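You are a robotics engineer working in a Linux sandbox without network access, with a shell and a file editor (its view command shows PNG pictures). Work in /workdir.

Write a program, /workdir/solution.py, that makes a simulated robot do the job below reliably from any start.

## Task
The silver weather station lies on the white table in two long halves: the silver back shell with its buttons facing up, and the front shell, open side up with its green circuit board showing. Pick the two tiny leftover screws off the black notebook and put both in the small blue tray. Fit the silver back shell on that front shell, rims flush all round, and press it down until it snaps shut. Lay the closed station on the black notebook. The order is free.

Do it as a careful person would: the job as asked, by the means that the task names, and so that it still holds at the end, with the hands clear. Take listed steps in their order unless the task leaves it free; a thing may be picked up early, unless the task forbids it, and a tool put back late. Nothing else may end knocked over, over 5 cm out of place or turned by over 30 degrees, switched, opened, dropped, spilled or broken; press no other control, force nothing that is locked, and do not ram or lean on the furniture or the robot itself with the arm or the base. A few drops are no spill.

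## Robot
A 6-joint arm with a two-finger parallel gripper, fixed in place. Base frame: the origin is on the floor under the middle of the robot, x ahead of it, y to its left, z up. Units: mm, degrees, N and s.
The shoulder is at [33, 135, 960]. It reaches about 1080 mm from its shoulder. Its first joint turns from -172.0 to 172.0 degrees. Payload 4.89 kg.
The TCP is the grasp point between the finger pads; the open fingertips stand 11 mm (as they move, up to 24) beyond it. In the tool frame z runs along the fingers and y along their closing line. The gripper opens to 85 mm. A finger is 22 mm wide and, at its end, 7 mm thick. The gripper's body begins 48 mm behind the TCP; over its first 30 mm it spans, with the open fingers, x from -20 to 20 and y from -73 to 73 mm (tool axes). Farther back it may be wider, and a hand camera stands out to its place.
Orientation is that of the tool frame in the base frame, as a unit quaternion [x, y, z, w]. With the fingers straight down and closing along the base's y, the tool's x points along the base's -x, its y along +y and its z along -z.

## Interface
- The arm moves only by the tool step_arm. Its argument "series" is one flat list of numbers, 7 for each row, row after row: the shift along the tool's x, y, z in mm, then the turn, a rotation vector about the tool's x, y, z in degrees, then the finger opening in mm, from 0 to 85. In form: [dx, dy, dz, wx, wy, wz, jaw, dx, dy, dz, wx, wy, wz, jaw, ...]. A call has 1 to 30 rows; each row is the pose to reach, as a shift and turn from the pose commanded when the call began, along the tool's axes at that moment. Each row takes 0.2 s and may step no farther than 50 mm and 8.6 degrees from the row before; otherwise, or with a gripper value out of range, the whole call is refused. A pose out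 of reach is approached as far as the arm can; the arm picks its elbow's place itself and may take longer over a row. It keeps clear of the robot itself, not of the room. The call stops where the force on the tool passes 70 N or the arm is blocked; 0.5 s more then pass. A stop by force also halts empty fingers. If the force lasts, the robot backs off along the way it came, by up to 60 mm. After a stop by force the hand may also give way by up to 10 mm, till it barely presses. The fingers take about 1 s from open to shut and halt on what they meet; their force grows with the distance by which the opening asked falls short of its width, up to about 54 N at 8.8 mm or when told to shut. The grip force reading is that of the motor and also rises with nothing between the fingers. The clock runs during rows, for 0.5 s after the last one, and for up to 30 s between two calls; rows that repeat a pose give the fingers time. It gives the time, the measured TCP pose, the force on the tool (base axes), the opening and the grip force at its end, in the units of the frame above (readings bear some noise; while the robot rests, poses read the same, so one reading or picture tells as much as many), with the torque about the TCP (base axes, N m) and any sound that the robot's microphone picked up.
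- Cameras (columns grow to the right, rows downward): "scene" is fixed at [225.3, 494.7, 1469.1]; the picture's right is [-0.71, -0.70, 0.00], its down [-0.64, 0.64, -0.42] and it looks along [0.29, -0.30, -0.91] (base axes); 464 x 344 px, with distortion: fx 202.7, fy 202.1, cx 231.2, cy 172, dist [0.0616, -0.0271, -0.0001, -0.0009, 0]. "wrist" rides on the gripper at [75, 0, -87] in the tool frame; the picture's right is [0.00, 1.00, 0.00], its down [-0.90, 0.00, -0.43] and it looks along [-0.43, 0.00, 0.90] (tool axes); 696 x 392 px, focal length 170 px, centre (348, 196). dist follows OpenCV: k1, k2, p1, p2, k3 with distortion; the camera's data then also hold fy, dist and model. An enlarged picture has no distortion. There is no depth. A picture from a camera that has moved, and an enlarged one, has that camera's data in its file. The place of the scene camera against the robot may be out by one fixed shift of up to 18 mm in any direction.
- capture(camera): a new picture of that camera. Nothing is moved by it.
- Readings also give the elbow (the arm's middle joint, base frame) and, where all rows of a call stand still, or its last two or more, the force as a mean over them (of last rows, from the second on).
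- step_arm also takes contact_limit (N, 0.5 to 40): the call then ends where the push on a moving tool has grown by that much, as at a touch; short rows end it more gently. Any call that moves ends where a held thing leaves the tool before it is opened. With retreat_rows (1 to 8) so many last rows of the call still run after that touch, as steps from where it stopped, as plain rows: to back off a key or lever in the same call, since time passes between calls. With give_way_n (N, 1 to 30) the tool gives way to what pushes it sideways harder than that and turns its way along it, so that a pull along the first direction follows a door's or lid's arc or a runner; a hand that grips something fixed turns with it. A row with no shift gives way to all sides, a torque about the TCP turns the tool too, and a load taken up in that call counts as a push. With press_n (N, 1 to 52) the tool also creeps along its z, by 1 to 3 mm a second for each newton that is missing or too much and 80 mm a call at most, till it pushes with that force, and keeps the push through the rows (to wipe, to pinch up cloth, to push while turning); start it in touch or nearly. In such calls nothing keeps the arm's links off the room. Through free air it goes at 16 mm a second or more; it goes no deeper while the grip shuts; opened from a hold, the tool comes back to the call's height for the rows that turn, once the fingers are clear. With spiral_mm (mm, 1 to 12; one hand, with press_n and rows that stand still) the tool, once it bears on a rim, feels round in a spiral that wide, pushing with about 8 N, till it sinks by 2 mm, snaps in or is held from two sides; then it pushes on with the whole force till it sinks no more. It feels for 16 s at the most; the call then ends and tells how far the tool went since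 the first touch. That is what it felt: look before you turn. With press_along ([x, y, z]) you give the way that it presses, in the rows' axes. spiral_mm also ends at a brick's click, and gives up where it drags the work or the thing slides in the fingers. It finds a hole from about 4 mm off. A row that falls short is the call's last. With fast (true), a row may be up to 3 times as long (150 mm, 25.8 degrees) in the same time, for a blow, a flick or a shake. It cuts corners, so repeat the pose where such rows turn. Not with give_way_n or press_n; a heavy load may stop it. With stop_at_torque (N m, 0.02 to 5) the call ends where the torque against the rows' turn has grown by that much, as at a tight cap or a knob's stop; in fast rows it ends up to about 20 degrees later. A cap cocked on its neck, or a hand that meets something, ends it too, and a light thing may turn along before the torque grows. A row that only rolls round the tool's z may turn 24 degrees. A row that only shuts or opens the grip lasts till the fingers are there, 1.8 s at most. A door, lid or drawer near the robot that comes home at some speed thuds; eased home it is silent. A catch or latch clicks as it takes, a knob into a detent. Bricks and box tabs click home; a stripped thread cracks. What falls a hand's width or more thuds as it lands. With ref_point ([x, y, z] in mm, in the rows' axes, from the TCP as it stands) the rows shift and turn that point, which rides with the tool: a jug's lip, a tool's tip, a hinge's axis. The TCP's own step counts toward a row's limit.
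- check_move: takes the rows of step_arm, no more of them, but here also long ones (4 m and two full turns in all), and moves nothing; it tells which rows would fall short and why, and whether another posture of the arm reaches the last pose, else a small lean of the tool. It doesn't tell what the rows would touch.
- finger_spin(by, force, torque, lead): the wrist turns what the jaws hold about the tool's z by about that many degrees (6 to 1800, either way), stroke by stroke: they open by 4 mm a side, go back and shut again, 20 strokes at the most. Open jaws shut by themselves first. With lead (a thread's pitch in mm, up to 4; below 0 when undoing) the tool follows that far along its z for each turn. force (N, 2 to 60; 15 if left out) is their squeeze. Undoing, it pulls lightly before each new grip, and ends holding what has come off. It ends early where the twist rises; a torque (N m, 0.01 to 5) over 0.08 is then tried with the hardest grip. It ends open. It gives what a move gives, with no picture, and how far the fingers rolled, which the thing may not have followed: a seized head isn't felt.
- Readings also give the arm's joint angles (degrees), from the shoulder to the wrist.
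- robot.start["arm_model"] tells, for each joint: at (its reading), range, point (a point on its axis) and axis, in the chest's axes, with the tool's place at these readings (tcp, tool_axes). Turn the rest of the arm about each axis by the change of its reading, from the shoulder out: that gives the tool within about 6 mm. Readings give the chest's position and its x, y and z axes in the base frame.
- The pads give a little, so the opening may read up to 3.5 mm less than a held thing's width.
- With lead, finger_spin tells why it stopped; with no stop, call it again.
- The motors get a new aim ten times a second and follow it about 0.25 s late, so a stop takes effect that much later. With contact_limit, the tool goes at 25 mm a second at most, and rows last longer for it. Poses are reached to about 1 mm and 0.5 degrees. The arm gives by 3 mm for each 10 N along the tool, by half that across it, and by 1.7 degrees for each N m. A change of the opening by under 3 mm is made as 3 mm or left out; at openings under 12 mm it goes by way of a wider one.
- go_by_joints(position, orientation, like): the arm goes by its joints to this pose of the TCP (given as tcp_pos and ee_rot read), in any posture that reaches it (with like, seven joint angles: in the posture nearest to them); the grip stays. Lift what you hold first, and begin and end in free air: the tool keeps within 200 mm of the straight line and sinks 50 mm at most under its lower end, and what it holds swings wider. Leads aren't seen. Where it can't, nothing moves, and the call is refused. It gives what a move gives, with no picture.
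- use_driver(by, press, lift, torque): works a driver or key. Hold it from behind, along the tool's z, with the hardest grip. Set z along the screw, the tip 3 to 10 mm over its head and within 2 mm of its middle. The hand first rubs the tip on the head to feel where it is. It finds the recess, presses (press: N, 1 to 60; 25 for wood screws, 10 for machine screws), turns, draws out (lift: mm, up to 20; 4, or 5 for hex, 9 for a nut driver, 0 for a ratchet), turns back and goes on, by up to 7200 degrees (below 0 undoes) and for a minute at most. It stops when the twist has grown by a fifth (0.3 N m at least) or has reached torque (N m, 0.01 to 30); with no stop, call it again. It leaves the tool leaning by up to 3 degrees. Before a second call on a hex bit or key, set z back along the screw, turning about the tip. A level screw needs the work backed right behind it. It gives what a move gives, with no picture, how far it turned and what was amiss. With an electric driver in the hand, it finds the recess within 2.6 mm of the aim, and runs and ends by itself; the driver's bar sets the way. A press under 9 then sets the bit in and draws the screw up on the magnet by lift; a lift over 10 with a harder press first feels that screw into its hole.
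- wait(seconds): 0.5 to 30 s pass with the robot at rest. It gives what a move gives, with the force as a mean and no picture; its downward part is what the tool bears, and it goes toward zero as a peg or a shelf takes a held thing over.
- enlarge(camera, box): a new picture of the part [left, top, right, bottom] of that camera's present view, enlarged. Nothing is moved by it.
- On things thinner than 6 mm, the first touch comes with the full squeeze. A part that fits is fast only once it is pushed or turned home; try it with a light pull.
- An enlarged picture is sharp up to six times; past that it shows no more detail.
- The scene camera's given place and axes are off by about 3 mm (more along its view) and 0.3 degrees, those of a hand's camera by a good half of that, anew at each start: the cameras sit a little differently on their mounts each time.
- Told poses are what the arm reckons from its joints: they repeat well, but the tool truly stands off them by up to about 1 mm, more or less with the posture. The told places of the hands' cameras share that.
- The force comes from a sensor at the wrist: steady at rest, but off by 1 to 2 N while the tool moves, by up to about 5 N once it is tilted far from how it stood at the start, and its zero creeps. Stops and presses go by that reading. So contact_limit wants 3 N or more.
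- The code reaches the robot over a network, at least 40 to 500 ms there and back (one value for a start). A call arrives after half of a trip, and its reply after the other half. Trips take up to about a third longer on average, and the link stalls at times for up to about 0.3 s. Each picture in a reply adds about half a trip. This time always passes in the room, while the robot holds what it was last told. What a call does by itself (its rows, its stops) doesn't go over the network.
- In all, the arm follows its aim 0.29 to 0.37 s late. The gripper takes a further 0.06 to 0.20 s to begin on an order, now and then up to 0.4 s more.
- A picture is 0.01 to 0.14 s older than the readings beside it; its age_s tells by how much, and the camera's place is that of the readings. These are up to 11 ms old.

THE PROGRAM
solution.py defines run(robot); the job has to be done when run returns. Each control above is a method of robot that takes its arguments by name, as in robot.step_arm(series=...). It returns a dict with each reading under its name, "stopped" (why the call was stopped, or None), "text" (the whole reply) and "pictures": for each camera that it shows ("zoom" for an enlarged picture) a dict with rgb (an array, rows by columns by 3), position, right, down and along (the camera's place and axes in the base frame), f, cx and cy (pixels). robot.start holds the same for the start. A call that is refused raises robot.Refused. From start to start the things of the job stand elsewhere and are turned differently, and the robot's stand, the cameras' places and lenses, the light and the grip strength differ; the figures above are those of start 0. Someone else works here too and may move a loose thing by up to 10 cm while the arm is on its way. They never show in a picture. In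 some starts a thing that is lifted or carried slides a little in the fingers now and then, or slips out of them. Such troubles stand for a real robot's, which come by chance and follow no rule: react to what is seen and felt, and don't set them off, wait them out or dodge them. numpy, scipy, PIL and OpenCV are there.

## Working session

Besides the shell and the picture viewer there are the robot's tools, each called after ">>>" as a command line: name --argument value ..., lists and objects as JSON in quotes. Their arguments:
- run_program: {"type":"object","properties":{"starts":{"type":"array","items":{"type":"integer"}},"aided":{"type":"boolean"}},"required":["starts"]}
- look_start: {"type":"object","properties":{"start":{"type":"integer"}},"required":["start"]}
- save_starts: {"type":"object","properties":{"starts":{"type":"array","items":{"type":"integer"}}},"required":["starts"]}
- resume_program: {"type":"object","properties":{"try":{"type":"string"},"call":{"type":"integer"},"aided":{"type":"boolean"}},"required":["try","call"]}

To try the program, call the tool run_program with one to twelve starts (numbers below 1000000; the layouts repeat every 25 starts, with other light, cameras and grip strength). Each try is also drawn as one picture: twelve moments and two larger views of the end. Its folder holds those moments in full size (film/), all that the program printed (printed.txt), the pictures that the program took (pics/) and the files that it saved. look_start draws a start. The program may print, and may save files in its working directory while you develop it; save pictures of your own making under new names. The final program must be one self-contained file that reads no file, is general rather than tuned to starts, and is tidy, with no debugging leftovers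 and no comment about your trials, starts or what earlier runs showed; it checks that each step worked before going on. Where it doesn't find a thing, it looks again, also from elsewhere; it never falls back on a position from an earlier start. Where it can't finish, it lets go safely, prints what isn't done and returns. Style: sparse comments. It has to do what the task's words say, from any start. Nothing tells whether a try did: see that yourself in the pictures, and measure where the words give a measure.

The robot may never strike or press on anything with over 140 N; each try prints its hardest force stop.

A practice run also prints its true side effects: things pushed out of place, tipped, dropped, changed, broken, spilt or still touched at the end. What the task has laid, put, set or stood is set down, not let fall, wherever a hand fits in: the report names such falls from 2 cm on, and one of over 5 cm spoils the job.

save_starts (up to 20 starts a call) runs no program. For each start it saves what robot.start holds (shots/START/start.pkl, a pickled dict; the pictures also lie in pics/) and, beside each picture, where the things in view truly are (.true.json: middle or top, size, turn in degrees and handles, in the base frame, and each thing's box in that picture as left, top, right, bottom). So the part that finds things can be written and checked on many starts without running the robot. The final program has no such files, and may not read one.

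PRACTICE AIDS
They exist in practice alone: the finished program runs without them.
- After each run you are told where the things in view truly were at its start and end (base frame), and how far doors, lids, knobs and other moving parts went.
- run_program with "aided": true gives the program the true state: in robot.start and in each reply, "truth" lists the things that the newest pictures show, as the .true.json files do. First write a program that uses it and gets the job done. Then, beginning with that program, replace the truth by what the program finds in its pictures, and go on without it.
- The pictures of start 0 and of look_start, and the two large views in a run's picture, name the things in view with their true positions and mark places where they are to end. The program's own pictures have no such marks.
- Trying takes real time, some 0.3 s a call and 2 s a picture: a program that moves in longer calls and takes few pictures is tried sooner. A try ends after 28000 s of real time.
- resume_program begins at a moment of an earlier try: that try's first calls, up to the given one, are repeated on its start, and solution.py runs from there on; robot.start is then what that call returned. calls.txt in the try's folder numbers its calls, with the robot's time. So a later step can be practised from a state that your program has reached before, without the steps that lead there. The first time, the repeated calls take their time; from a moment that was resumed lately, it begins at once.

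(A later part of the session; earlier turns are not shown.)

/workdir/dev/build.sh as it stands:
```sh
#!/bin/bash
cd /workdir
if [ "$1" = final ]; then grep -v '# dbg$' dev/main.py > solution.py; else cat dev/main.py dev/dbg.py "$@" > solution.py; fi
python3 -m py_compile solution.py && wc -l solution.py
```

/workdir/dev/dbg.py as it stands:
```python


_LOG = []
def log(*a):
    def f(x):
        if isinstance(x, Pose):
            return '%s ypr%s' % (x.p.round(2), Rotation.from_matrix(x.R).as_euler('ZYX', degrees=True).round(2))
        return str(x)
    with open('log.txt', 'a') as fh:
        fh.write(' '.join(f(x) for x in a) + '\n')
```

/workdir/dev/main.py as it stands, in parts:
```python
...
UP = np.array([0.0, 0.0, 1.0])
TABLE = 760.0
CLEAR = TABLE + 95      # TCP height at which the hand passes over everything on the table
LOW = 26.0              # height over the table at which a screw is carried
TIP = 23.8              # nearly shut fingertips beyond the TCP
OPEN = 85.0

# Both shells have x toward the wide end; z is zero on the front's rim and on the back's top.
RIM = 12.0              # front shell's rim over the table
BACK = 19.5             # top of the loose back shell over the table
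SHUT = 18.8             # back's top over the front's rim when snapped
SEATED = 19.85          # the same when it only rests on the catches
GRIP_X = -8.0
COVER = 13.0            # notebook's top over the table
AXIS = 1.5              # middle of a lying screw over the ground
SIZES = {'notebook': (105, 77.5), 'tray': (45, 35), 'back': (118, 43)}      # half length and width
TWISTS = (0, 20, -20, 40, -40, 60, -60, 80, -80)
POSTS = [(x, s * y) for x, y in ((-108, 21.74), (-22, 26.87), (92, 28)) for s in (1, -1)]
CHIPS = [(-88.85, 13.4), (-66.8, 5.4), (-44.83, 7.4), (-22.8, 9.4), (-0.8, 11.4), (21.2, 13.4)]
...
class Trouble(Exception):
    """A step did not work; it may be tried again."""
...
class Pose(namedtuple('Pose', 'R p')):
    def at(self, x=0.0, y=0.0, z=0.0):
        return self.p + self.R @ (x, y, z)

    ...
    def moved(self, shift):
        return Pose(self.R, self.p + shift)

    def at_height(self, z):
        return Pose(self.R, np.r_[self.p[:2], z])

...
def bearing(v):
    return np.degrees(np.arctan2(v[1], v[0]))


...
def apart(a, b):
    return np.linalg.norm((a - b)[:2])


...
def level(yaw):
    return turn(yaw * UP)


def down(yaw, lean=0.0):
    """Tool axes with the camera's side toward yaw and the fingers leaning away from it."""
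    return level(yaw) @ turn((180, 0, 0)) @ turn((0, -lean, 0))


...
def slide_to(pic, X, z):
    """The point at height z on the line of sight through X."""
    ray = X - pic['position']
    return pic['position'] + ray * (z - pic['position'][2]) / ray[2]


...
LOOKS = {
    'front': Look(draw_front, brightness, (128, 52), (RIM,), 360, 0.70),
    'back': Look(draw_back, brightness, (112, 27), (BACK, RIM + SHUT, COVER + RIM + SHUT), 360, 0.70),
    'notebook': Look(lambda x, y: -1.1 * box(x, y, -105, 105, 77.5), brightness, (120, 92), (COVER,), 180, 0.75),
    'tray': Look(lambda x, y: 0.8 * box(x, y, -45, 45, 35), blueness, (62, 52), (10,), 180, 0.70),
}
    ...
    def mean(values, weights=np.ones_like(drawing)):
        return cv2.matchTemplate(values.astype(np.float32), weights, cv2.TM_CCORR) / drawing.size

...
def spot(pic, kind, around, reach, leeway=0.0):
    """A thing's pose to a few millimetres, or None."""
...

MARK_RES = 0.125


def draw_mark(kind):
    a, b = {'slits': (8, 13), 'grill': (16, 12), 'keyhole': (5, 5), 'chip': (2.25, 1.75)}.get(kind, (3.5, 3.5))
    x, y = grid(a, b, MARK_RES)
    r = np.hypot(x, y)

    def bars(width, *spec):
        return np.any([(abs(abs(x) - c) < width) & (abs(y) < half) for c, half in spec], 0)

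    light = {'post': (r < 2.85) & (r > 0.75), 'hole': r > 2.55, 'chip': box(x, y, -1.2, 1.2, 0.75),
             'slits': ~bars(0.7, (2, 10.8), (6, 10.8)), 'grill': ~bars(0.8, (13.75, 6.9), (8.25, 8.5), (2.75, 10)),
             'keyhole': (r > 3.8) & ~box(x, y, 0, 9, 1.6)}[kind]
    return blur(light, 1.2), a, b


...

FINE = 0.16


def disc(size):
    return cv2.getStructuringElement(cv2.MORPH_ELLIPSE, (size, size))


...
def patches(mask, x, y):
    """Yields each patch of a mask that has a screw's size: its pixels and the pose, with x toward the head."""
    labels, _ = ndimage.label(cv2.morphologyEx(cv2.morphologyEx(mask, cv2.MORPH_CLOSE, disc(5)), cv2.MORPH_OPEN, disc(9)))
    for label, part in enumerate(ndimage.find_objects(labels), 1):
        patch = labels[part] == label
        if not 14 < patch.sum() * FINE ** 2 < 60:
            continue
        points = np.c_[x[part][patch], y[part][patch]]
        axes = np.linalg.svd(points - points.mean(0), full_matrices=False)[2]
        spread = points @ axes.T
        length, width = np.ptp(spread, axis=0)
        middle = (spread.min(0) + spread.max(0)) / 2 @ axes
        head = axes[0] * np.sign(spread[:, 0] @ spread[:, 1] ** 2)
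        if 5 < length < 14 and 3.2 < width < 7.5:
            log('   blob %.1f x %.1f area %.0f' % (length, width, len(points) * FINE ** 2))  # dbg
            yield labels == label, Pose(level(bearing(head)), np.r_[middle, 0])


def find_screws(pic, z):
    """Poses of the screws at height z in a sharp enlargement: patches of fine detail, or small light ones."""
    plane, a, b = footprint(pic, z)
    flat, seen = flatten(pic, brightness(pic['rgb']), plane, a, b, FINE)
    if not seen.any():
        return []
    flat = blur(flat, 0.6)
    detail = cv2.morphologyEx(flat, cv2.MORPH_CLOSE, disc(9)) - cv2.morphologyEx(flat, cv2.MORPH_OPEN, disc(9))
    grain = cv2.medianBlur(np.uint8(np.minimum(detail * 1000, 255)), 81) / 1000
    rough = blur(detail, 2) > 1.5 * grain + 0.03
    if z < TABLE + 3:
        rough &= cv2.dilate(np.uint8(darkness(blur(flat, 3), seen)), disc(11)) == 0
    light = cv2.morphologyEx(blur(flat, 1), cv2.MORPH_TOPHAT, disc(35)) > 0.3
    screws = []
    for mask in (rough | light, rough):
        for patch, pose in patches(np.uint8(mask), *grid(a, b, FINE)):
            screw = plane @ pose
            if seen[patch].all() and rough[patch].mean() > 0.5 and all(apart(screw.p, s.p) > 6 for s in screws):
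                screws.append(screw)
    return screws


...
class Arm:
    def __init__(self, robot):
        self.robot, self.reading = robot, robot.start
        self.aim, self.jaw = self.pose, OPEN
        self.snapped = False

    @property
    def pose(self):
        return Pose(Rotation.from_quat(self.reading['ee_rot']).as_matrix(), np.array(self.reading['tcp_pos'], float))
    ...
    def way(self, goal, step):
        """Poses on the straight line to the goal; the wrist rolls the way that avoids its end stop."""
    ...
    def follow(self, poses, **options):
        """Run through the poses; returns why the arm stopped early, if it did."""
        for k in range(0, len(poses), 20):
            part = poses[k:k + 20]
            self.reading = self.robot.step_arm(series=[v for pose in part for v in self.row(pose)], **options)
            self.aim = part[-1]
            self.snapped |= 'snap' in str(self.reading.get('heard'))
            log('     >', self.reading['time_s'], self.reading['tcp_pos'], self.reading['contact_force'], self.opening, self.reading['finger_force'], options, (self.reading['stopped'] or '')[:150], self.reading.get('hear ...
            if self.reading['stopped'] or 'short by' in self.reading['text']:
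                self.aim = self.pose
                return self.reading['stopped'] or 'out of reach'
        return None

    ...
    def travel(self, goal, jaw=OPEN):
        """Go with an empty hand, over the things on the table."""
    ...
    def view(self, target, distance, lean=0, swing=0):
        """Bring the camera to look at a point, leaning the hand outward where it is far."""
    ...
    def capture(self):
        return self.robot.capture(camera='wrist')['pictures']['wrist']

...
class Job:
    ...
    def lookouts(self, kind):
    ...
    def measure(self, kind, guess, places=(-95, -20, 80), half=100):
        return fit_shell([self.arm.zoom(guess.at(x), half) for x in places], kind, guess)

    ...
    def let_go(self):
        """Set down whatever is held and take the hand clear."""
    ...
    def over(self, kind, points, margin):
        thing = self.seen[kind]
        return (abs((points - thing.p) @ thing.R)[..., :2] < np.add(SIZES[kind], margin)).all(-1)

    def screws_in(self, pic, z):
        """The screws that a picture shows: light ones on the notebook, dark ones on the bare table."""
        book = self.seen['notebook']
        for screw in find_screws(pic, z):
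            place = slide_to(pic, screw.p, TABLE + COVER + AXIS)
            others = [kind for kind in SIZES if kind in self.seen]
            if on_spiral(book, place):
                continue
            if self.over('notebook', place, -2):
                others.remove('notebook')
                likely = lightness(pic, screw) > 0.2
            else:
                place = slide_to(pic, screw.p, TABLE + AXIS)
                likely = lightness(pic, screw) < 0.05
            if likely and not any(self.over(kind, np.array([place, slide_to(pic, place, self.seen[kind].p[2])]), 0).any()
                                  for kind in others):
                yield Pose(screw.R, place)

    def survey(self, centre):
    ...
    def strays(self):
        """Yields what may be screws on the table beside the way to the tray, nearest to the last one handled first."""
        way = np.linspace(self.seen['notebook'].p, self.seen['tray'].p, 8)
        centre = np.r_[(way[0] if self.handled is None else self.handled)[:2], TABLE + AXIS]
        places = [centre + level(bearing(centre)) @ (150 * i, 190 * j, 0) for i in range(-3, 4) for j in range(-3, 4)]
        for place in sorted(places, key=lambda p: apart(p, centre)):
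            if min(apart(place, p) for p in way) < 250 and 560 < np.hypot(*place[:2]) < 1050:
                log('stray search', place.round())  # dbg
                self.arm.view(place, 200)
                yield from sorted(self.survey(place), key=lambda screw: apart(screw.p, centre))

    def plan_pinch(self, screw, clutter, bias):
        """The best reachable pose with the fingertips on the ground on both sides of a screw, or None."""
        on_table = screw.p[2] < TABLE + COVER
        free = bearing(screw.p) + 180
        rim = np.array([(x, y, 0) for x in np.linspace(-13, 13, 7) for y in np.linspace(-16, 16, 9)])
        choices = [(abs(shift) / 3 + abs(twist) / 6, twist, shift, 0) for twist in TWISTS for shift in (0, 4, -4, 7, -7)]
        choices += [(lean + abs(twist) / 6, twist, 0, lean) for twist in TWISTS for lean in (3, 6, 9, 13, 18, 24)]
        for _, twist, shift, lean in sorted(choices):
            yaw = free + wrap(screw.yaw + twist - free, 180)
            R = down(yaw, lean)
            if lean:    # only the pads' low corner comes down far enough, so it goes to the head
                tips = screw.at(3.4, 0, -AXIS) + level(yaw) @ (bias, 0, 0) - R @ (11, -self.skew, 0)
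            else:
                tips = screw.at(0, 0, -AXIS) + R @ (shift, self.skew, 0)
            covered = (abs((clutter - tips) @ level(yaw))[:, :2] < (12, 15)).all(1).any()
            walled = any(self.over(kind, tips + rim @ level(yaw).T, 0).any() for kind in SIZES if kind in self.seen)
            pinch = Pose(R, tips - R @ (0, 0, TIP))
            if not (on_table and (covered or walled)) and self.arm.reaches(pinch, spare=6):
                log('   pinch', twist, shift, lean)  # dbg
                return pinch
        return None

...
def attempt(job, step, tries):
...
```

View /workdir/pics/a.png

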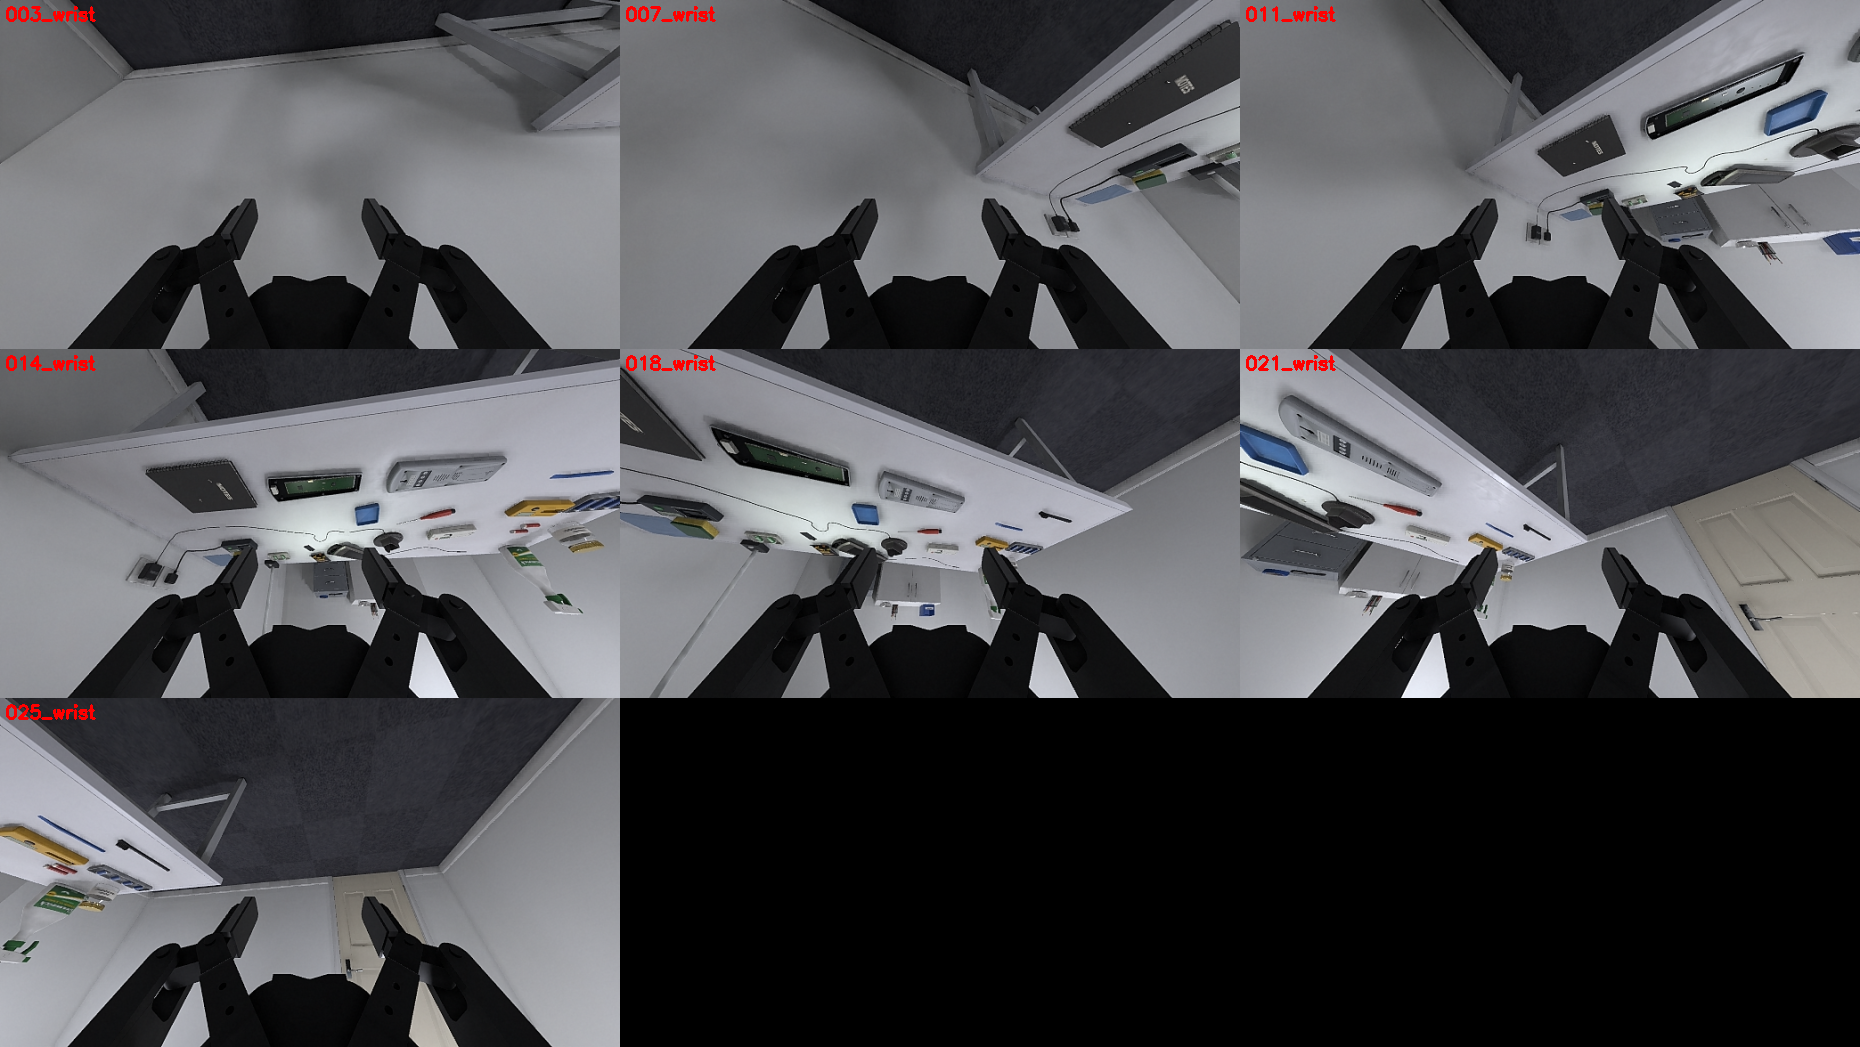

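```bash
cd /workdir && grep -h "contact_limit" runs/031_start19/log.txt | grep stopped | head -2 | cut -c1-330; sed -n '/STEP clear/,/STEP lay/p' runs/031_start17/log.txt | grep -vE "spot|find|blob" | cut -c1-150 | sed -n 1,95p
```

```text
     > 47.5 [492.1, 569.5, 792.7] [0.1, -0.4, 0.9] 72.8 45.9 {'contact_limit': 5} stopped in row 9: the force on the tool changed by as much as was asked; the commanded pose now lies on the row's line, as far along as the tool got  
     > 57.9 [496.8, 565.0, 816.2] [0.5, 0.1, 0.7] 0.0 37.0 {'contact_limit': 4} stopped in row 8: the force on the tool changed by as much as was asked; the commanded pose now lies on the row's line, as far along as the tool got  
STEP clear_screws
     > 76.1 [559.8, 501.9, 855.3] [-0.2, 0.1, -0.3] 85.1 0.0 {}   
     > 79.8 [779.0, 416.5, 952.9] [0.2, -0.6, 0.3] 85.1 0.0 {}   
     > 83.2 [830.3, 444.5, 885.8] [0.3, -0.8, 0.8] 85.1 0.1 {}   
   islands []
     > 86.6 [583.5, 427.2, 941.9] [0.3, -0.5, 0.9] 85.1 0.2 {}   
     > 90.6 [709.5, 272.6, 955.4] [0.3, -0.7, 1.0] 85.1 0.0 {}   
     > 94.0 [777.2, 311.1, 883.5] [0.3, 0.4, 0.3] 85.1 0.0 {}   
   pinch 0 0 0
     > 97.5 [794.5, 276.3, 855.2] [0.1, 0.2, 0.1] 50.2 0.2 {}   
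     > 100.0 [794.3, 276.4, 830.8] [0.5, 0.1, 0.1] 50.2 0.1 {'contact_limit': 8}   
   screw [793.51 275.56 774.5 ] ypr[-119.97    0.      0.  ]
   pinch 0 0 0
     > 102.0 [794.3, 276.5, 830.8] [0.2, 0.2, 0.0] 14.1 0.0 {}   
     > 104.5 [795.2, 277.0, 800.8] [0.0, 0.2, 0.3] 14.4 0.1 {'contact_limit': 8}   
     > 106.4 [795.2, 277.0, 797.1] [-0.3, -0.2, 0.4] 14.4 0.1 {'contact_limit': 3} stopped in row 6: the force on the tool changed by as much as was a
     > 108.1 [795.1, 277.0, 797.1] [0.0, 0.2, -0.1] 4.6 0.1 {}   
     > 110.0 [795.1, 277.0, 797.1] [0.0, -0.1, -0.1] 3.0 46.3 {}   
     > 111.3 [795.2, 277.1, 803.6] [-0.2, 0.3, -0.7] 3.0 46.5 {}   
     > 112.4 [794.8, 277.1, 809.7] [-0.3, -0.2, -0.2] 3.0 45.8 {}   
     > 115.3 [802.0, 426.9, 809.5] [0.2, -0.6, -0.3] 3.0 45.8 {}   
     > 119.9 [802.2, 426.8, 788.1] [-0.3, 0.2, 0.3] 3.0 46.3 {'contact_limit': 3} stopped in row 18: the force on the tool changed by as much as was a
     > 120.8 [802.1, 426.7, 789.1] [-0.2, 0.2, 0.1] 3.0 46.7 {}   
     > 122.5 [802.2, 426.8, 789.1] [0.4, 0.2, 0.2] 14.1 0.0 {}   
     > 124.3 [801.7, 426.8, 855.2] [-0.1, 0.3, -0.3] 14.1 0.1 {}   
     > 126.3 [779.6, 416.7, 952.3] [0.2, -0.3, 0.7] 85.1 0.0 {}   
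     > 128.8 [829.2, 443.2, 885.2] [-0.1, -0.2, 1.0] 85.1 0.1 {}   
   islands [(14, -14, 4)]
     > 132.1 [714.3, 270.1, 955.5] [0.3, -0.6, 1.2] 85.1 0.0 {}   
     > 135.4 [776.7, 310.9, 882.8] [-0.3, 0.5, 0.0] 85.1 0.0 {}   
   pinch 0 0 0
     > 139.2 [701.2, 282.6, 855.1] [0.0, 0.3, -0.3] 50.2 0.1 {}   
     > 141.7 [701.1, 283.6, 829.8] [-0.1, -0.5, 0.3] 50.2 0.0 {'contact_limit': 8}   
   screw [701.65 282.57 774.5 ] ypr[-119.97    0.      0.  ]
   pinch 0 0 0
     > 143.8 [701.1, 283.6, 829.8] [0.1, -0.2, 0.2] 14.1 0.1 {}   
     > 146.2 [701.4, 283.2, 799.9] [0.2, -0.1, -0.3] 14.1 0.1 {'contact_limit': 8}   
     > 148.1 [701.3, 283.2, 797.1] [-0.4, -0.1, 0.6] 14.1 0.0 {'contact_limit': 3} stopped in row 6: the force on the tool changed by as much as was a
     > 149.6 [701.3, 283.2, 797.1] [-0.2, 0.0, 0.0] 6.5 0.1 {}   
     > 151.4 [702.0, 283.1, 799.9] [-0.1, 0.2, 5.6] 0.0 41.3 {}   
     > 152.6 [702.2, 283.2, 804.1] [-0.1, -0.3, -0.5] 0.0 41.7 {} stopped in row 3: the held thing left the tool; the commanded pose is now the measur
MISS
   pinch 0 0 0
     > 155.2 [701.2, 282.4, 829.5] [0.0, 0.0, -0.3] 49.8 0.1 {'contact_limit': 8}   
   screw [701.91 283.47 774.5 ] ypr[-122.35    0.      0.  ]
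   pinch 0 0 0
     > 157.2 [701.2, 282.4, 829.5] [-0.1, -0.2, -0.4] 14.4 0.0 {}   
     > 159.7 [701.6, 283.2, 799.6] [0.5, -0.1, 0.4] 14.4 0.0 {'contact_limit': 8}   
     > 161.3 [701.6, 283.3, 797.1] [-0.2, 0.1, 0.7] 14.4 0.1 {'contact_limit': 3} stopped in row 5: the force on the tool changed by as much as was as
     > 162.8 [701.6, 283.3, 797.1] [-0.3, 0.0, 0.5] 5.3 0.3 {}   
     > 164.5 [701.6, 283.3, 797.1] [-0.1, -0.4, 0.5] 3.0 45.4 {}   
     > 165.5 [701.7, 283.4, 803.6] [-0.2, 0.9, -0.1] 0.0 39.3 {} stopped in row 3: the held thing left the tool; the commanded pose is now the measure
MISS
   pinch 0 0 0
     > 168.1 [701.8, 283.3, 829.6] [-0.2, -0.2, -0.2] 50.5 0.0 {'contact_limit': 8}   
     > 169.5 [702.3, 283.4, 855.1] [0.0, -0.2, -0.4] 50.5 0.1 {}   
     > 172.0 [788.9, 291.6, 882.5] [-0.1, -0.1, 0.2] 85.1 0.1 {}   
   pinch 0 0 0
     > 175.7 [676.7, 314.5, 854.8] [-0.1, -0.7, 0.2] 50.5 0.0 {}   
     > 178.2 [677.1, 314.2, 829.8] [0.0, -0.2, 0.0] 50.5 0.2 {'contact_limit': 8}   
   screw [677.93 313.71 774.5 ] ypr[178.48   0.     0.  ]
   pinch 0 0 0
     > 180.3 [677.1, 314.2, 829.8] [0.3, -0.1, -0.2] 14.4 0.1 {}   
     > 182.8 [678.0, 313.0, 799.4] [-0.3, -0.1, 0.1] 14.4 0.0 {'contact_limit': 8}   
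     > 184.6 [678.3, 313.0, 797.2] [-0.1, -0.6, 0.1] 14.4 0.1 {'contact_limit': 3} stopped in row 6: the force on the tool changed by as much as was a
     > 186.3 [678.3, 313.0, 797.2] [-0.2, -0.3, 0.2] 4.9 0.0 {}   
     > 188.2 [678.6, 313.3, 800.2] [-0.4, 0.5, 6.3] 0.0 40.4 {}   
     > 189.4 [678.3, 313.2, 803.6] [-0.3, -0.4, -0.5] 0.0 41.0 {} stopped in row 3: the held thing left the tool; the commanded pose is now the measur
MISS
   pinch 0 0 0
     > 192.0 [678.0, 313.1, 829.4] [0.5, 0.2, -0.5] 50.2 0.1 {'contact_limit': 8}   
   screw [678.76 313.9  774.5 ] ypr[-175.09    0.      0.  ]
   pinch 0 0 0
     > 193.9 [678.0, 313.1, 829.3] [0.2, -0.4, -0.7] 14.1 0.1 {}   
     > 196.3 [678.5, 314.1, 799.6] [0.0, 0.5, 0.2] 14.1 0.1 {'contact_limit': 8}   
     > 198.1 [678.7, 313.9, 797.2] [-0.2, -0.2, 1.2] 14.1 0.0 {'contact_limit': 3} stopped in row 6: the force on the tool changed by as much as was a
     > 199.6 [678.7, 313.9, 797.2] [-0.1, 0.0, 0.5] 6.1 0.1 {}   
     > 201.4 [678.7, 313.9, 797.2] [0.0, -0.1, 0.3] 3.0 45.9 {}   
     > 202.7 [678.4, 313.7, 803.6] [0.0, -0.5, -0.2] 3.0 46.4 {}   
     > 203.8 [678.3, 313.8, 810.4] [-0.3, 0.3, -0.8] 3.0 46.0 {}   
     > 207.1 [822.6, 439.5, 809.8] [0.3, 0.1, -0.3] 3.0 45.9 {}   
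     > 211.7 [823.0, 439.3, 788.3] [0.5, 0.0, 0.6] 3.0 45.7 {'contact_limit': 3} stopped in row 18: the force on the tool changed by as much as was as
     > 212.6 [822.9, 439.2, 789.5] [0.2, -0.6, -0.1] 3.0 46.1 {}   
     > 214.0 [822.9, 439.2, 789.5] [0.1, 0.0, -0.1] 14.1 0.0 {}   
     > 215.9 [823.0, 439.9, 855.2] [0.1, -0.1, 0.0] 14.1 0.0 {}   
     > 217.9 [780.0, 417.1, 951.7] [0.4, -0.2, 0.6] 85.1 0.0 {}   
     > 220.4 [830.2, 443.7, 884.8] [-0.2, -0.2, 0.2] 85.1 0.1 {}   
   islands [(16, 13, -1), (13, -14, 4)]
     > 223.7 [717.3, 270.7, 955.3] [0.5, -0.4, 1.2] 85.1 0.0 {}   
     > 227.0 [778.2, 310.6, 883.1] [0.5, 0.0, -0.4] 85.1 0.0 {}   
STEP lay_station
```

```bash
cd /workdir && cat dev/y2.py; echo ------; cat dev/y4.py; echo -----; cat dev/tr.py; ls dev
```

```text
def run(robot):
    job = Job(robot); arm = job.arm
    job.grasp(job.locate('back'), 0); arm.move(arm.aim.moved(10 * UP), step=5); job.in_hand(); job.let_go()
    screw = job.screw_on_notebook(True)
    book = job.seen['notebook']
    if book.R[0, 0] > 0: book = book @ Pose(level(180), np.zeros(3))
    home = book.at(-35, 0, 1.5)
    rng = np.random.default_rng(int(robot.start['tcp_pos'][0]))
    def trial(name, jaw, stage=None):
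        nonlocal screw
        last = screw
        screw = job.hover(screw) or job.screw_on_notebook(True)
        if not screw: raise Trouble('gone')
        log('TRIAL   moved %.0f' % apart(last.p, screw.p))
        arm.jaw = 18
        arm.move(Pose(down(screw.yaw), screw.at(0, job.skew, TIP + 3)), step=5, hold=2, contact_limit=8)
        arm.touch(12, force=3); z0 = arm.pose.p[2]
        if stage: arm.grip(stage, hold=3)
        arm.grip(jaw, hold=4)
        r = arm.reading; res = (r['opening'], r['finger_force'], float(round(r['tcp_pos'][2] - z0, 1)))
        arm.follow(arm.way(arm.aim.at_height(z0 + 7), 3) + [arm.aim.at_height(z0 + 7)])
        ok = arm.holding
        log('TRIAL', name, res, 'held', arm.opening if ok else 0, arm.reading['finger_force'])
        if not ok: return
        d = book.R[:, 1] * 40
        R = arm.aim.R
        at = lambda o: Pose(R, home + o).at_height(z0 + 7)
        for phase in rng.permutation(['still', 'slow', 'fast']):
            t0 = arm.reading['time_s']
            if phase == 'still': way = [arm.aim] * 15
            else:
                step = 5 if phase == 'slow' else 18
                way = []; keep = arm.aim
                for o in ((d, 0 * d) if phase == 'slow' else (d, -d, d, 0 * d)):
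                    way += arm.way(at(o), step); arm.aim = way[-1]
                arm.aim = keep
            arm.follow(way)
            if not arm.holding:
                log('TRIAL   LOST in', phase, 'after %.1f' % (arm.reading['time_s'] - t0))
                screw = Pose(screw.R, arm.pose.p).at_height(screw.p[2])
                return
        arm.move(arm.aim.at_height(z0 + 0.8), step=3)
        arm.grip(14)
        screw = Pose(screw.R, arm.pose.p).at_height(screw.p[2])
    try:
        for k in range(9):
            trial('j2.5', 2.5)
            trial('j3.0', 3.0)
            trial('s5.5-0', 0, stage=5.5)
            trial('j3.4', 3.4)
    except Trouble as why:
        print(why)
------

def run(robot):
    job = Job(robot); arm = job.arm
    job.grasp(job.locate('back'), 0); arm.move(arm.aim.moved(10 * UP), step=5); job.in_hand(); job.let_go()
    screw = job.screw_on_notebook(True)
    sh = np.array([33, 135, 0.])
    if robot.start['tcp_pos'][0] > 0:
        for lean in (0, 6, 12, 20, 30):
            for off in (0, 45):
                lo, hi = 700, 1150
                for _ in range(7):
                    r = (lo + hi) / 2; R = down(30 + 180 + off, lean)
                    p = sh + level(30) @ (r, 0, 0) + TABLE * UP - R @ (11, 0, TIP)
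                    if 'every row is in reach' in robot.check_move(series=arm.row(Pose(R, p))): lo = r
                    else: hi = r
                log('REACH', lean, off, lo)
    book = job.seen['notebook']
    if book.R[0, 0] > 0: book = book @ Pose(level(180), np.zeros(3))
    home = book.at(-35, 0, 1.5)
    def trial(name, lean=0, m=0, across=0, along=0):
        nonlocal screw
        last = screw
        for _ in range(4):
            free = bearing(screw.p) + 180
            yaw = free + wrap(screw.yaw + across - free, 180)
            R = down(yaw, lean)
            arm.travel(Pose(R, screw.p - R @ (6, 0, TIP + 28)), jaw=40)
            near = [s for s in find_screws(arm.zoom(screw.p, 58), screw.p[2]) if apart(s.p, screw.p) < 30]
            if not near:
                screw = job.screw_on_notebook(True)
                if not screw: raise Trouble('gone')
                continue
            old, screw = screw, min(near, key=lambda s: apart(s.p, screw.p))
            if apart(old.p, screw.p) < 8 and abs(wrap(old.yaw - screw.yaw, 180)) < 15: break
        log('TRIAL   moved %.0f' % apart(last.p, screw.p))
        arm.jaw = 18
        if lean: goal = Pose(R, screw.at(3.4) + level(yaw) @ (m, 0, 3) - R @ (11, -job.skew, TIP))
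        else: goal = Pose(R, screw.p + 3 * UP - R @ (along, -job.skew, TIP))
        arm.move(goal, step=5, hold=2, contact_limit=8)
        arm.touch(12, force=3); z0 = arm.pose.p[2]
        low = arm.pose.at(11, 0, TIP)[2]
        arm.grip(5.5, hold=3); o1 = arm.opening
        arm.grip(0, hold=4)
        r = arm.reading; res = (o1, r['opening'], r['finger_force'], float(round(r['tcp_pos'][2] - z0, 1)), float(round(low, 1)), int(abs(wrap(screw.yaw - yaw))))
        arm.follow(arm.way(arm.aim.at_height(z0 + 7), 3) + [arm.aim.at_height(z0 + 7)] * 4)
        ok = arm.holding
        log('TRIAL', name, res, 'held', arm.opening if ok else 0, arm.reading['finger_force'])
        if not ok: return
        rel = arm.pose.inverse() @ screw
        arm.follow(arm.way(Pose(down(free, lean), arm.aim.p + home - screw.p), 8))
        screw = arm.pose @ rel
        screw = Pose(level(arm.pose.yaw), screw.p).at_height(home[2])
        if not arm.holding: log('TRIAL   LOST'); return
        arm.move(arm.aim.at_height(z0 + 0.8), step=3)
        arm.grip(14)
    try:
        for k in range(5):
            trial('l8m2', 8, 2); trial('l8m4', 8, 4); trial('l16m1', 16, 1); trial('l16m3', 16, 3)
            trial('a35', across=35); trial('a60', across=60); trial('x7', along=7); trial('x-7', along=-7)
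    except Trouble as why:
        print(why)
-----
import sys,re,collections
for f in sys.argv[1:]:
    print(f); c=collections.OrderedDict()
    for l in open(f):
        m=re.search(r'\) held (-?[\d.]+)',l)
        if l.startswith('TRIAL') and m: c.setdefault(l.split()[1],[]).append(float(m.group(1)))
    for n,v in c.items(): print('   ',n,'%d/%d'%(sum(x>2.4 for x in v),len(v)),v)
ba.py
base.py
build.sh
dbg.py
det.py
ex1.py
ex2.py
ex3.py
ex4.py
ex5.py
ex6.py
ex7.py
ex8.py
ex9.py
find.py
fs.py
h.py
hovers.pkl
lamp.py
lamp2.py
m1.py
m2.py
main.py
main_v1.py
main_v2.py
main_v3pre.py
ortho0.py
pick.py
pl.py
pol.py
pose.py
show.py
st.py
sum.sh
t1.py
t10.py
t11.py
t12.py
t2.py
t3.py
t4.py
t5.py
t6.py
t7.py
t8.py
t9.py
tr.py
trials.py
v12.py
v13.py
v14.py
x1.py
x2.py
x3.py
x4.py
y1.py
y2.py
y3.py
y4.py
y5.py
y6.py
y7.py
```

```bash
cd /workdir; cat dev/trials.py | head -70; grep -n "trial(" dev/x*.py dev/y3.py | cut -c1-220; grep -n "def lookouts" -A42 dev/main.py
```

```text
import sys,re,glob,collections
C=collections.defaultdict(list)
for d in glob.glob(f'runs/{sys.argv[1]}*'):
    for l in open(d+'/log.txt'):
        if l.startswith('TRIAL') and 'held' in l:
            n=l.split()[1]; h=float(re.findall(r'held ([\d.]+)',l)[-1]); ff=float(re.search(r'\(([\d.]+), ([\d.]+)',l).group(2))
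            C[n].append(('F' if 'limit' in l else '')+(f'{h}' if h>1 else 'x')+('' if ff>40 else f'/{ff:.0f}N'))
for n,v in C.items(): print(n, sum('x' not in a for a in v),'/',len(v),' '.join(v))
dev/x1.py:7:    def trial(off, lift, across, jaw0=18):
dev/x1.py:36:            trial(off, lift, 0)
dev/x1.py:38:        trial(off, 0, 90)
dev/x2.py:14:    def trial(name, dz=0, across=0, jaw=0, along=0, look=False, **opt):
dev/x2.py:53:        trial('base', look=k < 2)
dev/x2.py:54:        trial('pre8', dz=-3, look=k < 1)
dev/x2.py:55:        trial('jaw2', jaw=2, look=k < 1)
dev/x2.py:56:        trial('across', across=90, look=k < 1)
dev/x2.py:57:        trial('pre15', dz=-6)
dev/x2.py:58:        trial('lift', dz=0.7)
dev/x3.py:15:    def trial(name, dz=0, across=0, jaw=0, along=0, look=False, jaw0=18, **opt):
dev/x3.py:57:        trial('base')
dev/x3.py:58:        trial('pre10', dz=-4.5)
dev/x3.py:59:        trial('pre20', dz=-9)
dev/x3.py:60:        trial('press6', press_n=6)
dev/x3.py:61:        trial('jaw12', jaw0=12)
dev/x4.py:15:    def trial(name, dz=0, across=0, jaw=0, along=0, look=False, jaw0=18, stage=None, **opt):
dev/x4.py:59:        trial('stage5', stage=5)
dev/x4.py:60:        trial('jaw2', jaw=2)
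dev/x4.py:61:        trial('jaw2.9', jaw=2.9)
dev/x4.py:62:        trial('diag', across=35)
dev/x4.py:63:        trial('stage6-2', stage=6, jaw=2.4)
526:    def lookouts(self, kind):
527-        if kind in self.seen:
528-            yield self.seen[kind].p
529-        scene = self.arm.robot.start['pictures']['scene']
530-        watched = slide_to(scene, scene['position'] + scene['along'], TABLE)
531-        for swing, radius in ((0, 760), (0, 900), (-22, 820), (22, 820), (-22, 700), (22, 700), (-15, 940), (15, 940),
532-                              (0, 600), (45, 700), (-45, 700)):
533-            centre = np.mean([pose.p for pose in self.seen.values()], 0) if self.seen else watched
534-            yield level(bearing(centre) + swing) @ (radius, 0, TABLE)
535-
536-    def find(self, kind):
537-        """A thing's rough pose, from a picture taken straight toward it."""
538-        log('find', kind)  # dbg
539-        for target in self.lookouts(kind):
540-            for _ in range(3):
541-                self.arm.view(target, 275, lean=20)
542-                pic = self.arm.capture()
543-                for other in LOOKS:
544-                    if other != kind and other not in self.seen:
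545-                        pose = spot(pic, other, target, 380)
546-                        if pose is not None:
547-                            self.seen[other] = pose
548-                pose = spot(pic, kind, target, 90)
549-                if pose:
550-                    self.seen[kind] = pose
551-                    return pose
552-                pose = spot(pic, kind, target, 380, leeway=0.07)      # a far or faint match gets a look of its own
553-                if not pose or apart(pose.p, target) < 30 or not 500 < np.hypot(*pose.p[:2]) < 1050:
554-                    break
555-                target = pose.p
556-        raise Trouble(f'the {kind} was not found')
557-
558-    def measure(self, kind, guess, places=(-95, -20, 80), half=100):
559-        return fit_shell([self.arm.zoom(guess.at(x), half) for x in places], kind, guess)
560-
561-    def locate(self, kind):
562-        """A shell's exact pose, measured with the open hand right above its middle."""
563-        pose = self.seen.get(kind) or self.find(kind)
564-        for _ in range(5):
565-            above = (Pose(level(pose.yaw), pose.p) @ GRIP).moved(60 * UP)
566-            self.arm.travel(above)
567-            exact = self.measure(kind, pose)
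568-            if exact and np.linalg.norm(exact.p - pose.p) < 12:
```

```bash
cd /workdir && python3 - <<'EOF'
s=open('dev/main.py').read()
old=s[s.index("    def lookouts(self, kind):"):s.index("    def measure(self, kind, guess")]
new='''    def sightings(self, kind):
        """Yields where a thing may lie: where it was, where it shows from close by the robot, and by the others."""
        if kind in self.seen:
            yield self.seen[kind].p
        for swing in (0, 25, -25, 12, -12, 50, -50, 80, -80):
            known = [pose.p for pose in self.seen.values()] or [self.arm.robot.start['tcp_pos']]
            heading = bearing(np.mean(known, 0) - SHOULDER) + swing
            outward = Pose(level(heading), SHOULDER)
            self.arm.travel(Pose(down(heading + 180, 30), outward.at(530)).at_height(TABLE + 270))
            pic = self.arm.capture()
            wanted = [other for other in LOOKS if other == kind or other not in self.seen]
            found = {other: pose for other in wanted if (pose := spot(pic, other, outward.at(680), 380))}
            self.seen.update(found)
            if kind in found:
                yield found[kind].p
        yield from [pose.p for pose in self.seen.values()]

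    def find(self, kind):
        """A thing's rough pose, from a picture taken straight toward it."""
        log('find', kind)  # dbg
        for target in self.sightings(kind):
            for _ in range(3):
                self.arm.view(target, 275, lean=20)
                pose = spot(self.arm.capture(), kind, target, 250)
                if not pose:
                    break
                self.seen[kind] = pose
                if apart(pose.p, target) < 100:
                    return pose
                target = pose.p
        raise Trouble(f'the {kind} was not found')

'''
s=s.replace(old,new)
s=s.replace("TABLE = 760.0\n","SHOULDER = np.array([33.0, 135.0, 960.0])\nTABLE = 760.0\n")
s=s.replace("""        self.snapped = False

    @property""","""        self.snapped = False
        self.bumped = False

    @property""")
s=s.replace('''        """Run through the poses; returns why the arm stopped early, if it did."""
''','''        """Run through the poses; returns why the arm stopped early, if it did."""
        if self.bumped and not options:
            options = {'contact_limit': 15}
''')
s=s.replace("""                self.aim = self.pose
                return self.reading['stopped'] or 'out of reach'
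""","""                why = self.reading['stopped'] or 'out of reach'
                self.aim = self.pose
                self.bumped |= 'passed its limit' in why or 'blocked' in why
                return why
""")
open('dev/main.py','w').write(s)
EOF
python3 --version; grep -rhoE "stopped in row [0-9]+: [^;(]*" runs/0*/log.txt | sed 's/row [0-9]*//; s/at [0-9]* N//' | sort | uniq -c; grep -h "press_n" runs/03[1]*/log.txt runs/02[23]*/log.txt | grep -c stopped
```

```text
Python 3.13.15
    801 stopped in : the force on the tool changed by as much as was asked
     20 stopped in : the force on the tool passed its limit  
    143 stopped in : the held thing left the tool
0
```

```bash
cd /workdir && python3 - <<'EOF'
s=open('dev/main.py').read()
s=s.replace("""    labels, _ = ndimage.label(cv2.morphologyEx(cv2.morphologyEx(mask, cv2.MORPH_CLOSE, disc(5)), cv2.MORPH_OPEN, disc(9)))
""","""    mask = cv2.morphologyEx(np.uint8(mask), cv2.MORPH_CLOSE, disc(5))
    labels, _ = ndimage.label(cv2.morphologyEx(mask, cv2.MORPH_OPEN, disc(9)))
""").replace("patches(np.uint8(mask), *grid","patches(mask, *grid")
s=s.replace("""            if likely and not any(self.over(kind, np.array([place, slide_to(pic, place, self.seen[kind].p[2])]), 0).any()
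                                  for kind in others):
                yield Pose(screw.R, place)
""","""            sight = np.linspace(place, slide_to(pic, place, TABLE + RIM + SHUT), 4)
            if likely and not any(self.over(kind, sight[sight[:, 2] < self.seen[kind].p[2] + 8], 0).any()
                                  for kind in others):
                yield Pose(screw.R, place)
""") if False else s.replace("""            if likely and not any(self.over(kind, np.array([place, slide_to(pic, place, self.seen[kind].p[2])]), 0).any()
                                  for kind in others):
                yield Pose(screw.R, place)
""","""            hidden = any(self.over(kind, point, 0)
                         for kind in others for point in (place, slide_to(pic, place, self.seen[kind].p[2])))
            if likely and not hidden:
                yield Pose(screw.R, place)
""")
s=s.replace("""        choices = [(abs(shift) / 3 + abs(twist) / 6, twist, shift, 0) for twist in TWISTS for shift in (0, 4, -4, 7, -7)]
        choices += [(lean + abs(twist) / 6, twist, 0, lean) for twist in TWISTS for lean in (3, 6, 9, 13, 18, 24)]
        for _, twist, shift, lean in sorted(choices):
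""","""        for twist, shift, lean in PINCHES:
""")
s=s.replace("""TWISTS = (0, 20, -20, 40, -40, 60, -60, 80, -80)
""","""# Ways to pinch a screw, as (twist, shift along the pads, lean), the surest first.
PINCHES = sorted([(twist, shift, 0) for twist in range(-80, 81, 20) for shift in (0, 4, -4, 7, -7)]
                 + [(twist, 0, lean) for twist in range(-80, 81, 20) for lean in (3, 6, 9, 13, 18, 24)],
                 key=lambda way: abs(way[0]) / 6 + abs(way[1]) / 3 + way[2])
""")
s=s.replace("for p in way) < 250 and","for p in way) < 200 and")
s=s.replace("FINE = 0.16\n\n\ndef disc","def disc").replace("MARK_RES = 0.125\n\n\ndef draw_mark","def draw_mark")
s=s.replace("GRIP_X = -8.0\n","GRIP_X = -8.0\n").replace("OPEN = 85.0\n","OPEN = 85.0\nMARK_RES = 0.125        # mm per pixel at which the shells' marks are sought\nFINE = 0.16             # the same for screws\n")
open('dev/main.py','w').write(s)
EOF
awk 'length>120 && !/# dbg$/ {print FILENAME": "FNR": "length}' dev/main.py
cat > dev/z1.py <<'EOF'

def run(robot):
    """Stale knowledge: as if the front shell, the back shell, the tray and the notebook had been moved."""
    rng = np.random.default_rng(int(robot.start['tcp_pos'][0]))
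    job = Job(robot)
    def shift():
        return level(rng.uniform(0, 360)) @ (rng.uniform(30, 100), 0, 0)
    once = set()
    def first(k):
        new = k not in once; once.add(k); return new
    locate, seat, deliver, grasp = job.locate, job.seat, job.deliver_screw, job.grasp
    def my_locate(kind):
        if kind == 'back' and first('back') and 'back' in job.seen:
            d = shift(); log('FAKE back', d.round()); job.seen['back'] = job.seen['back'].moved(d)
        if kind == 'back' and job.placed >= 2 and first('book'):
            d = shift(); log('FAKE book', d.round())
            b = job.seen['notebook']; b.p[:] += d
        return locate(kind)
    def my_seat():
        if first('front'):
            d = shift(); log('FAKE front', d.round()); job.front = job.seen['front'] = job.front.moved(d)
        return seat()
    def my_deliver(taken):
        d = shift(); log('FAKE tray', d.round()); job.seen['tray'] = job.seen['tray'].moved(d)
        return deliver([p + d for p in taken])
    job.locate, job.seat, job.deliver_screw = my_locate, my_seat, my_deliver
    for step, n in ((job.close_station, 5), (job.clear_screws, 4), (job.lay_station, 4)):
        print(step.__name__, attempt(job, step, n))
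    job.let_go()
EOF
dev/build.sh dev/z1.py
```

```text
949 solution.py
```

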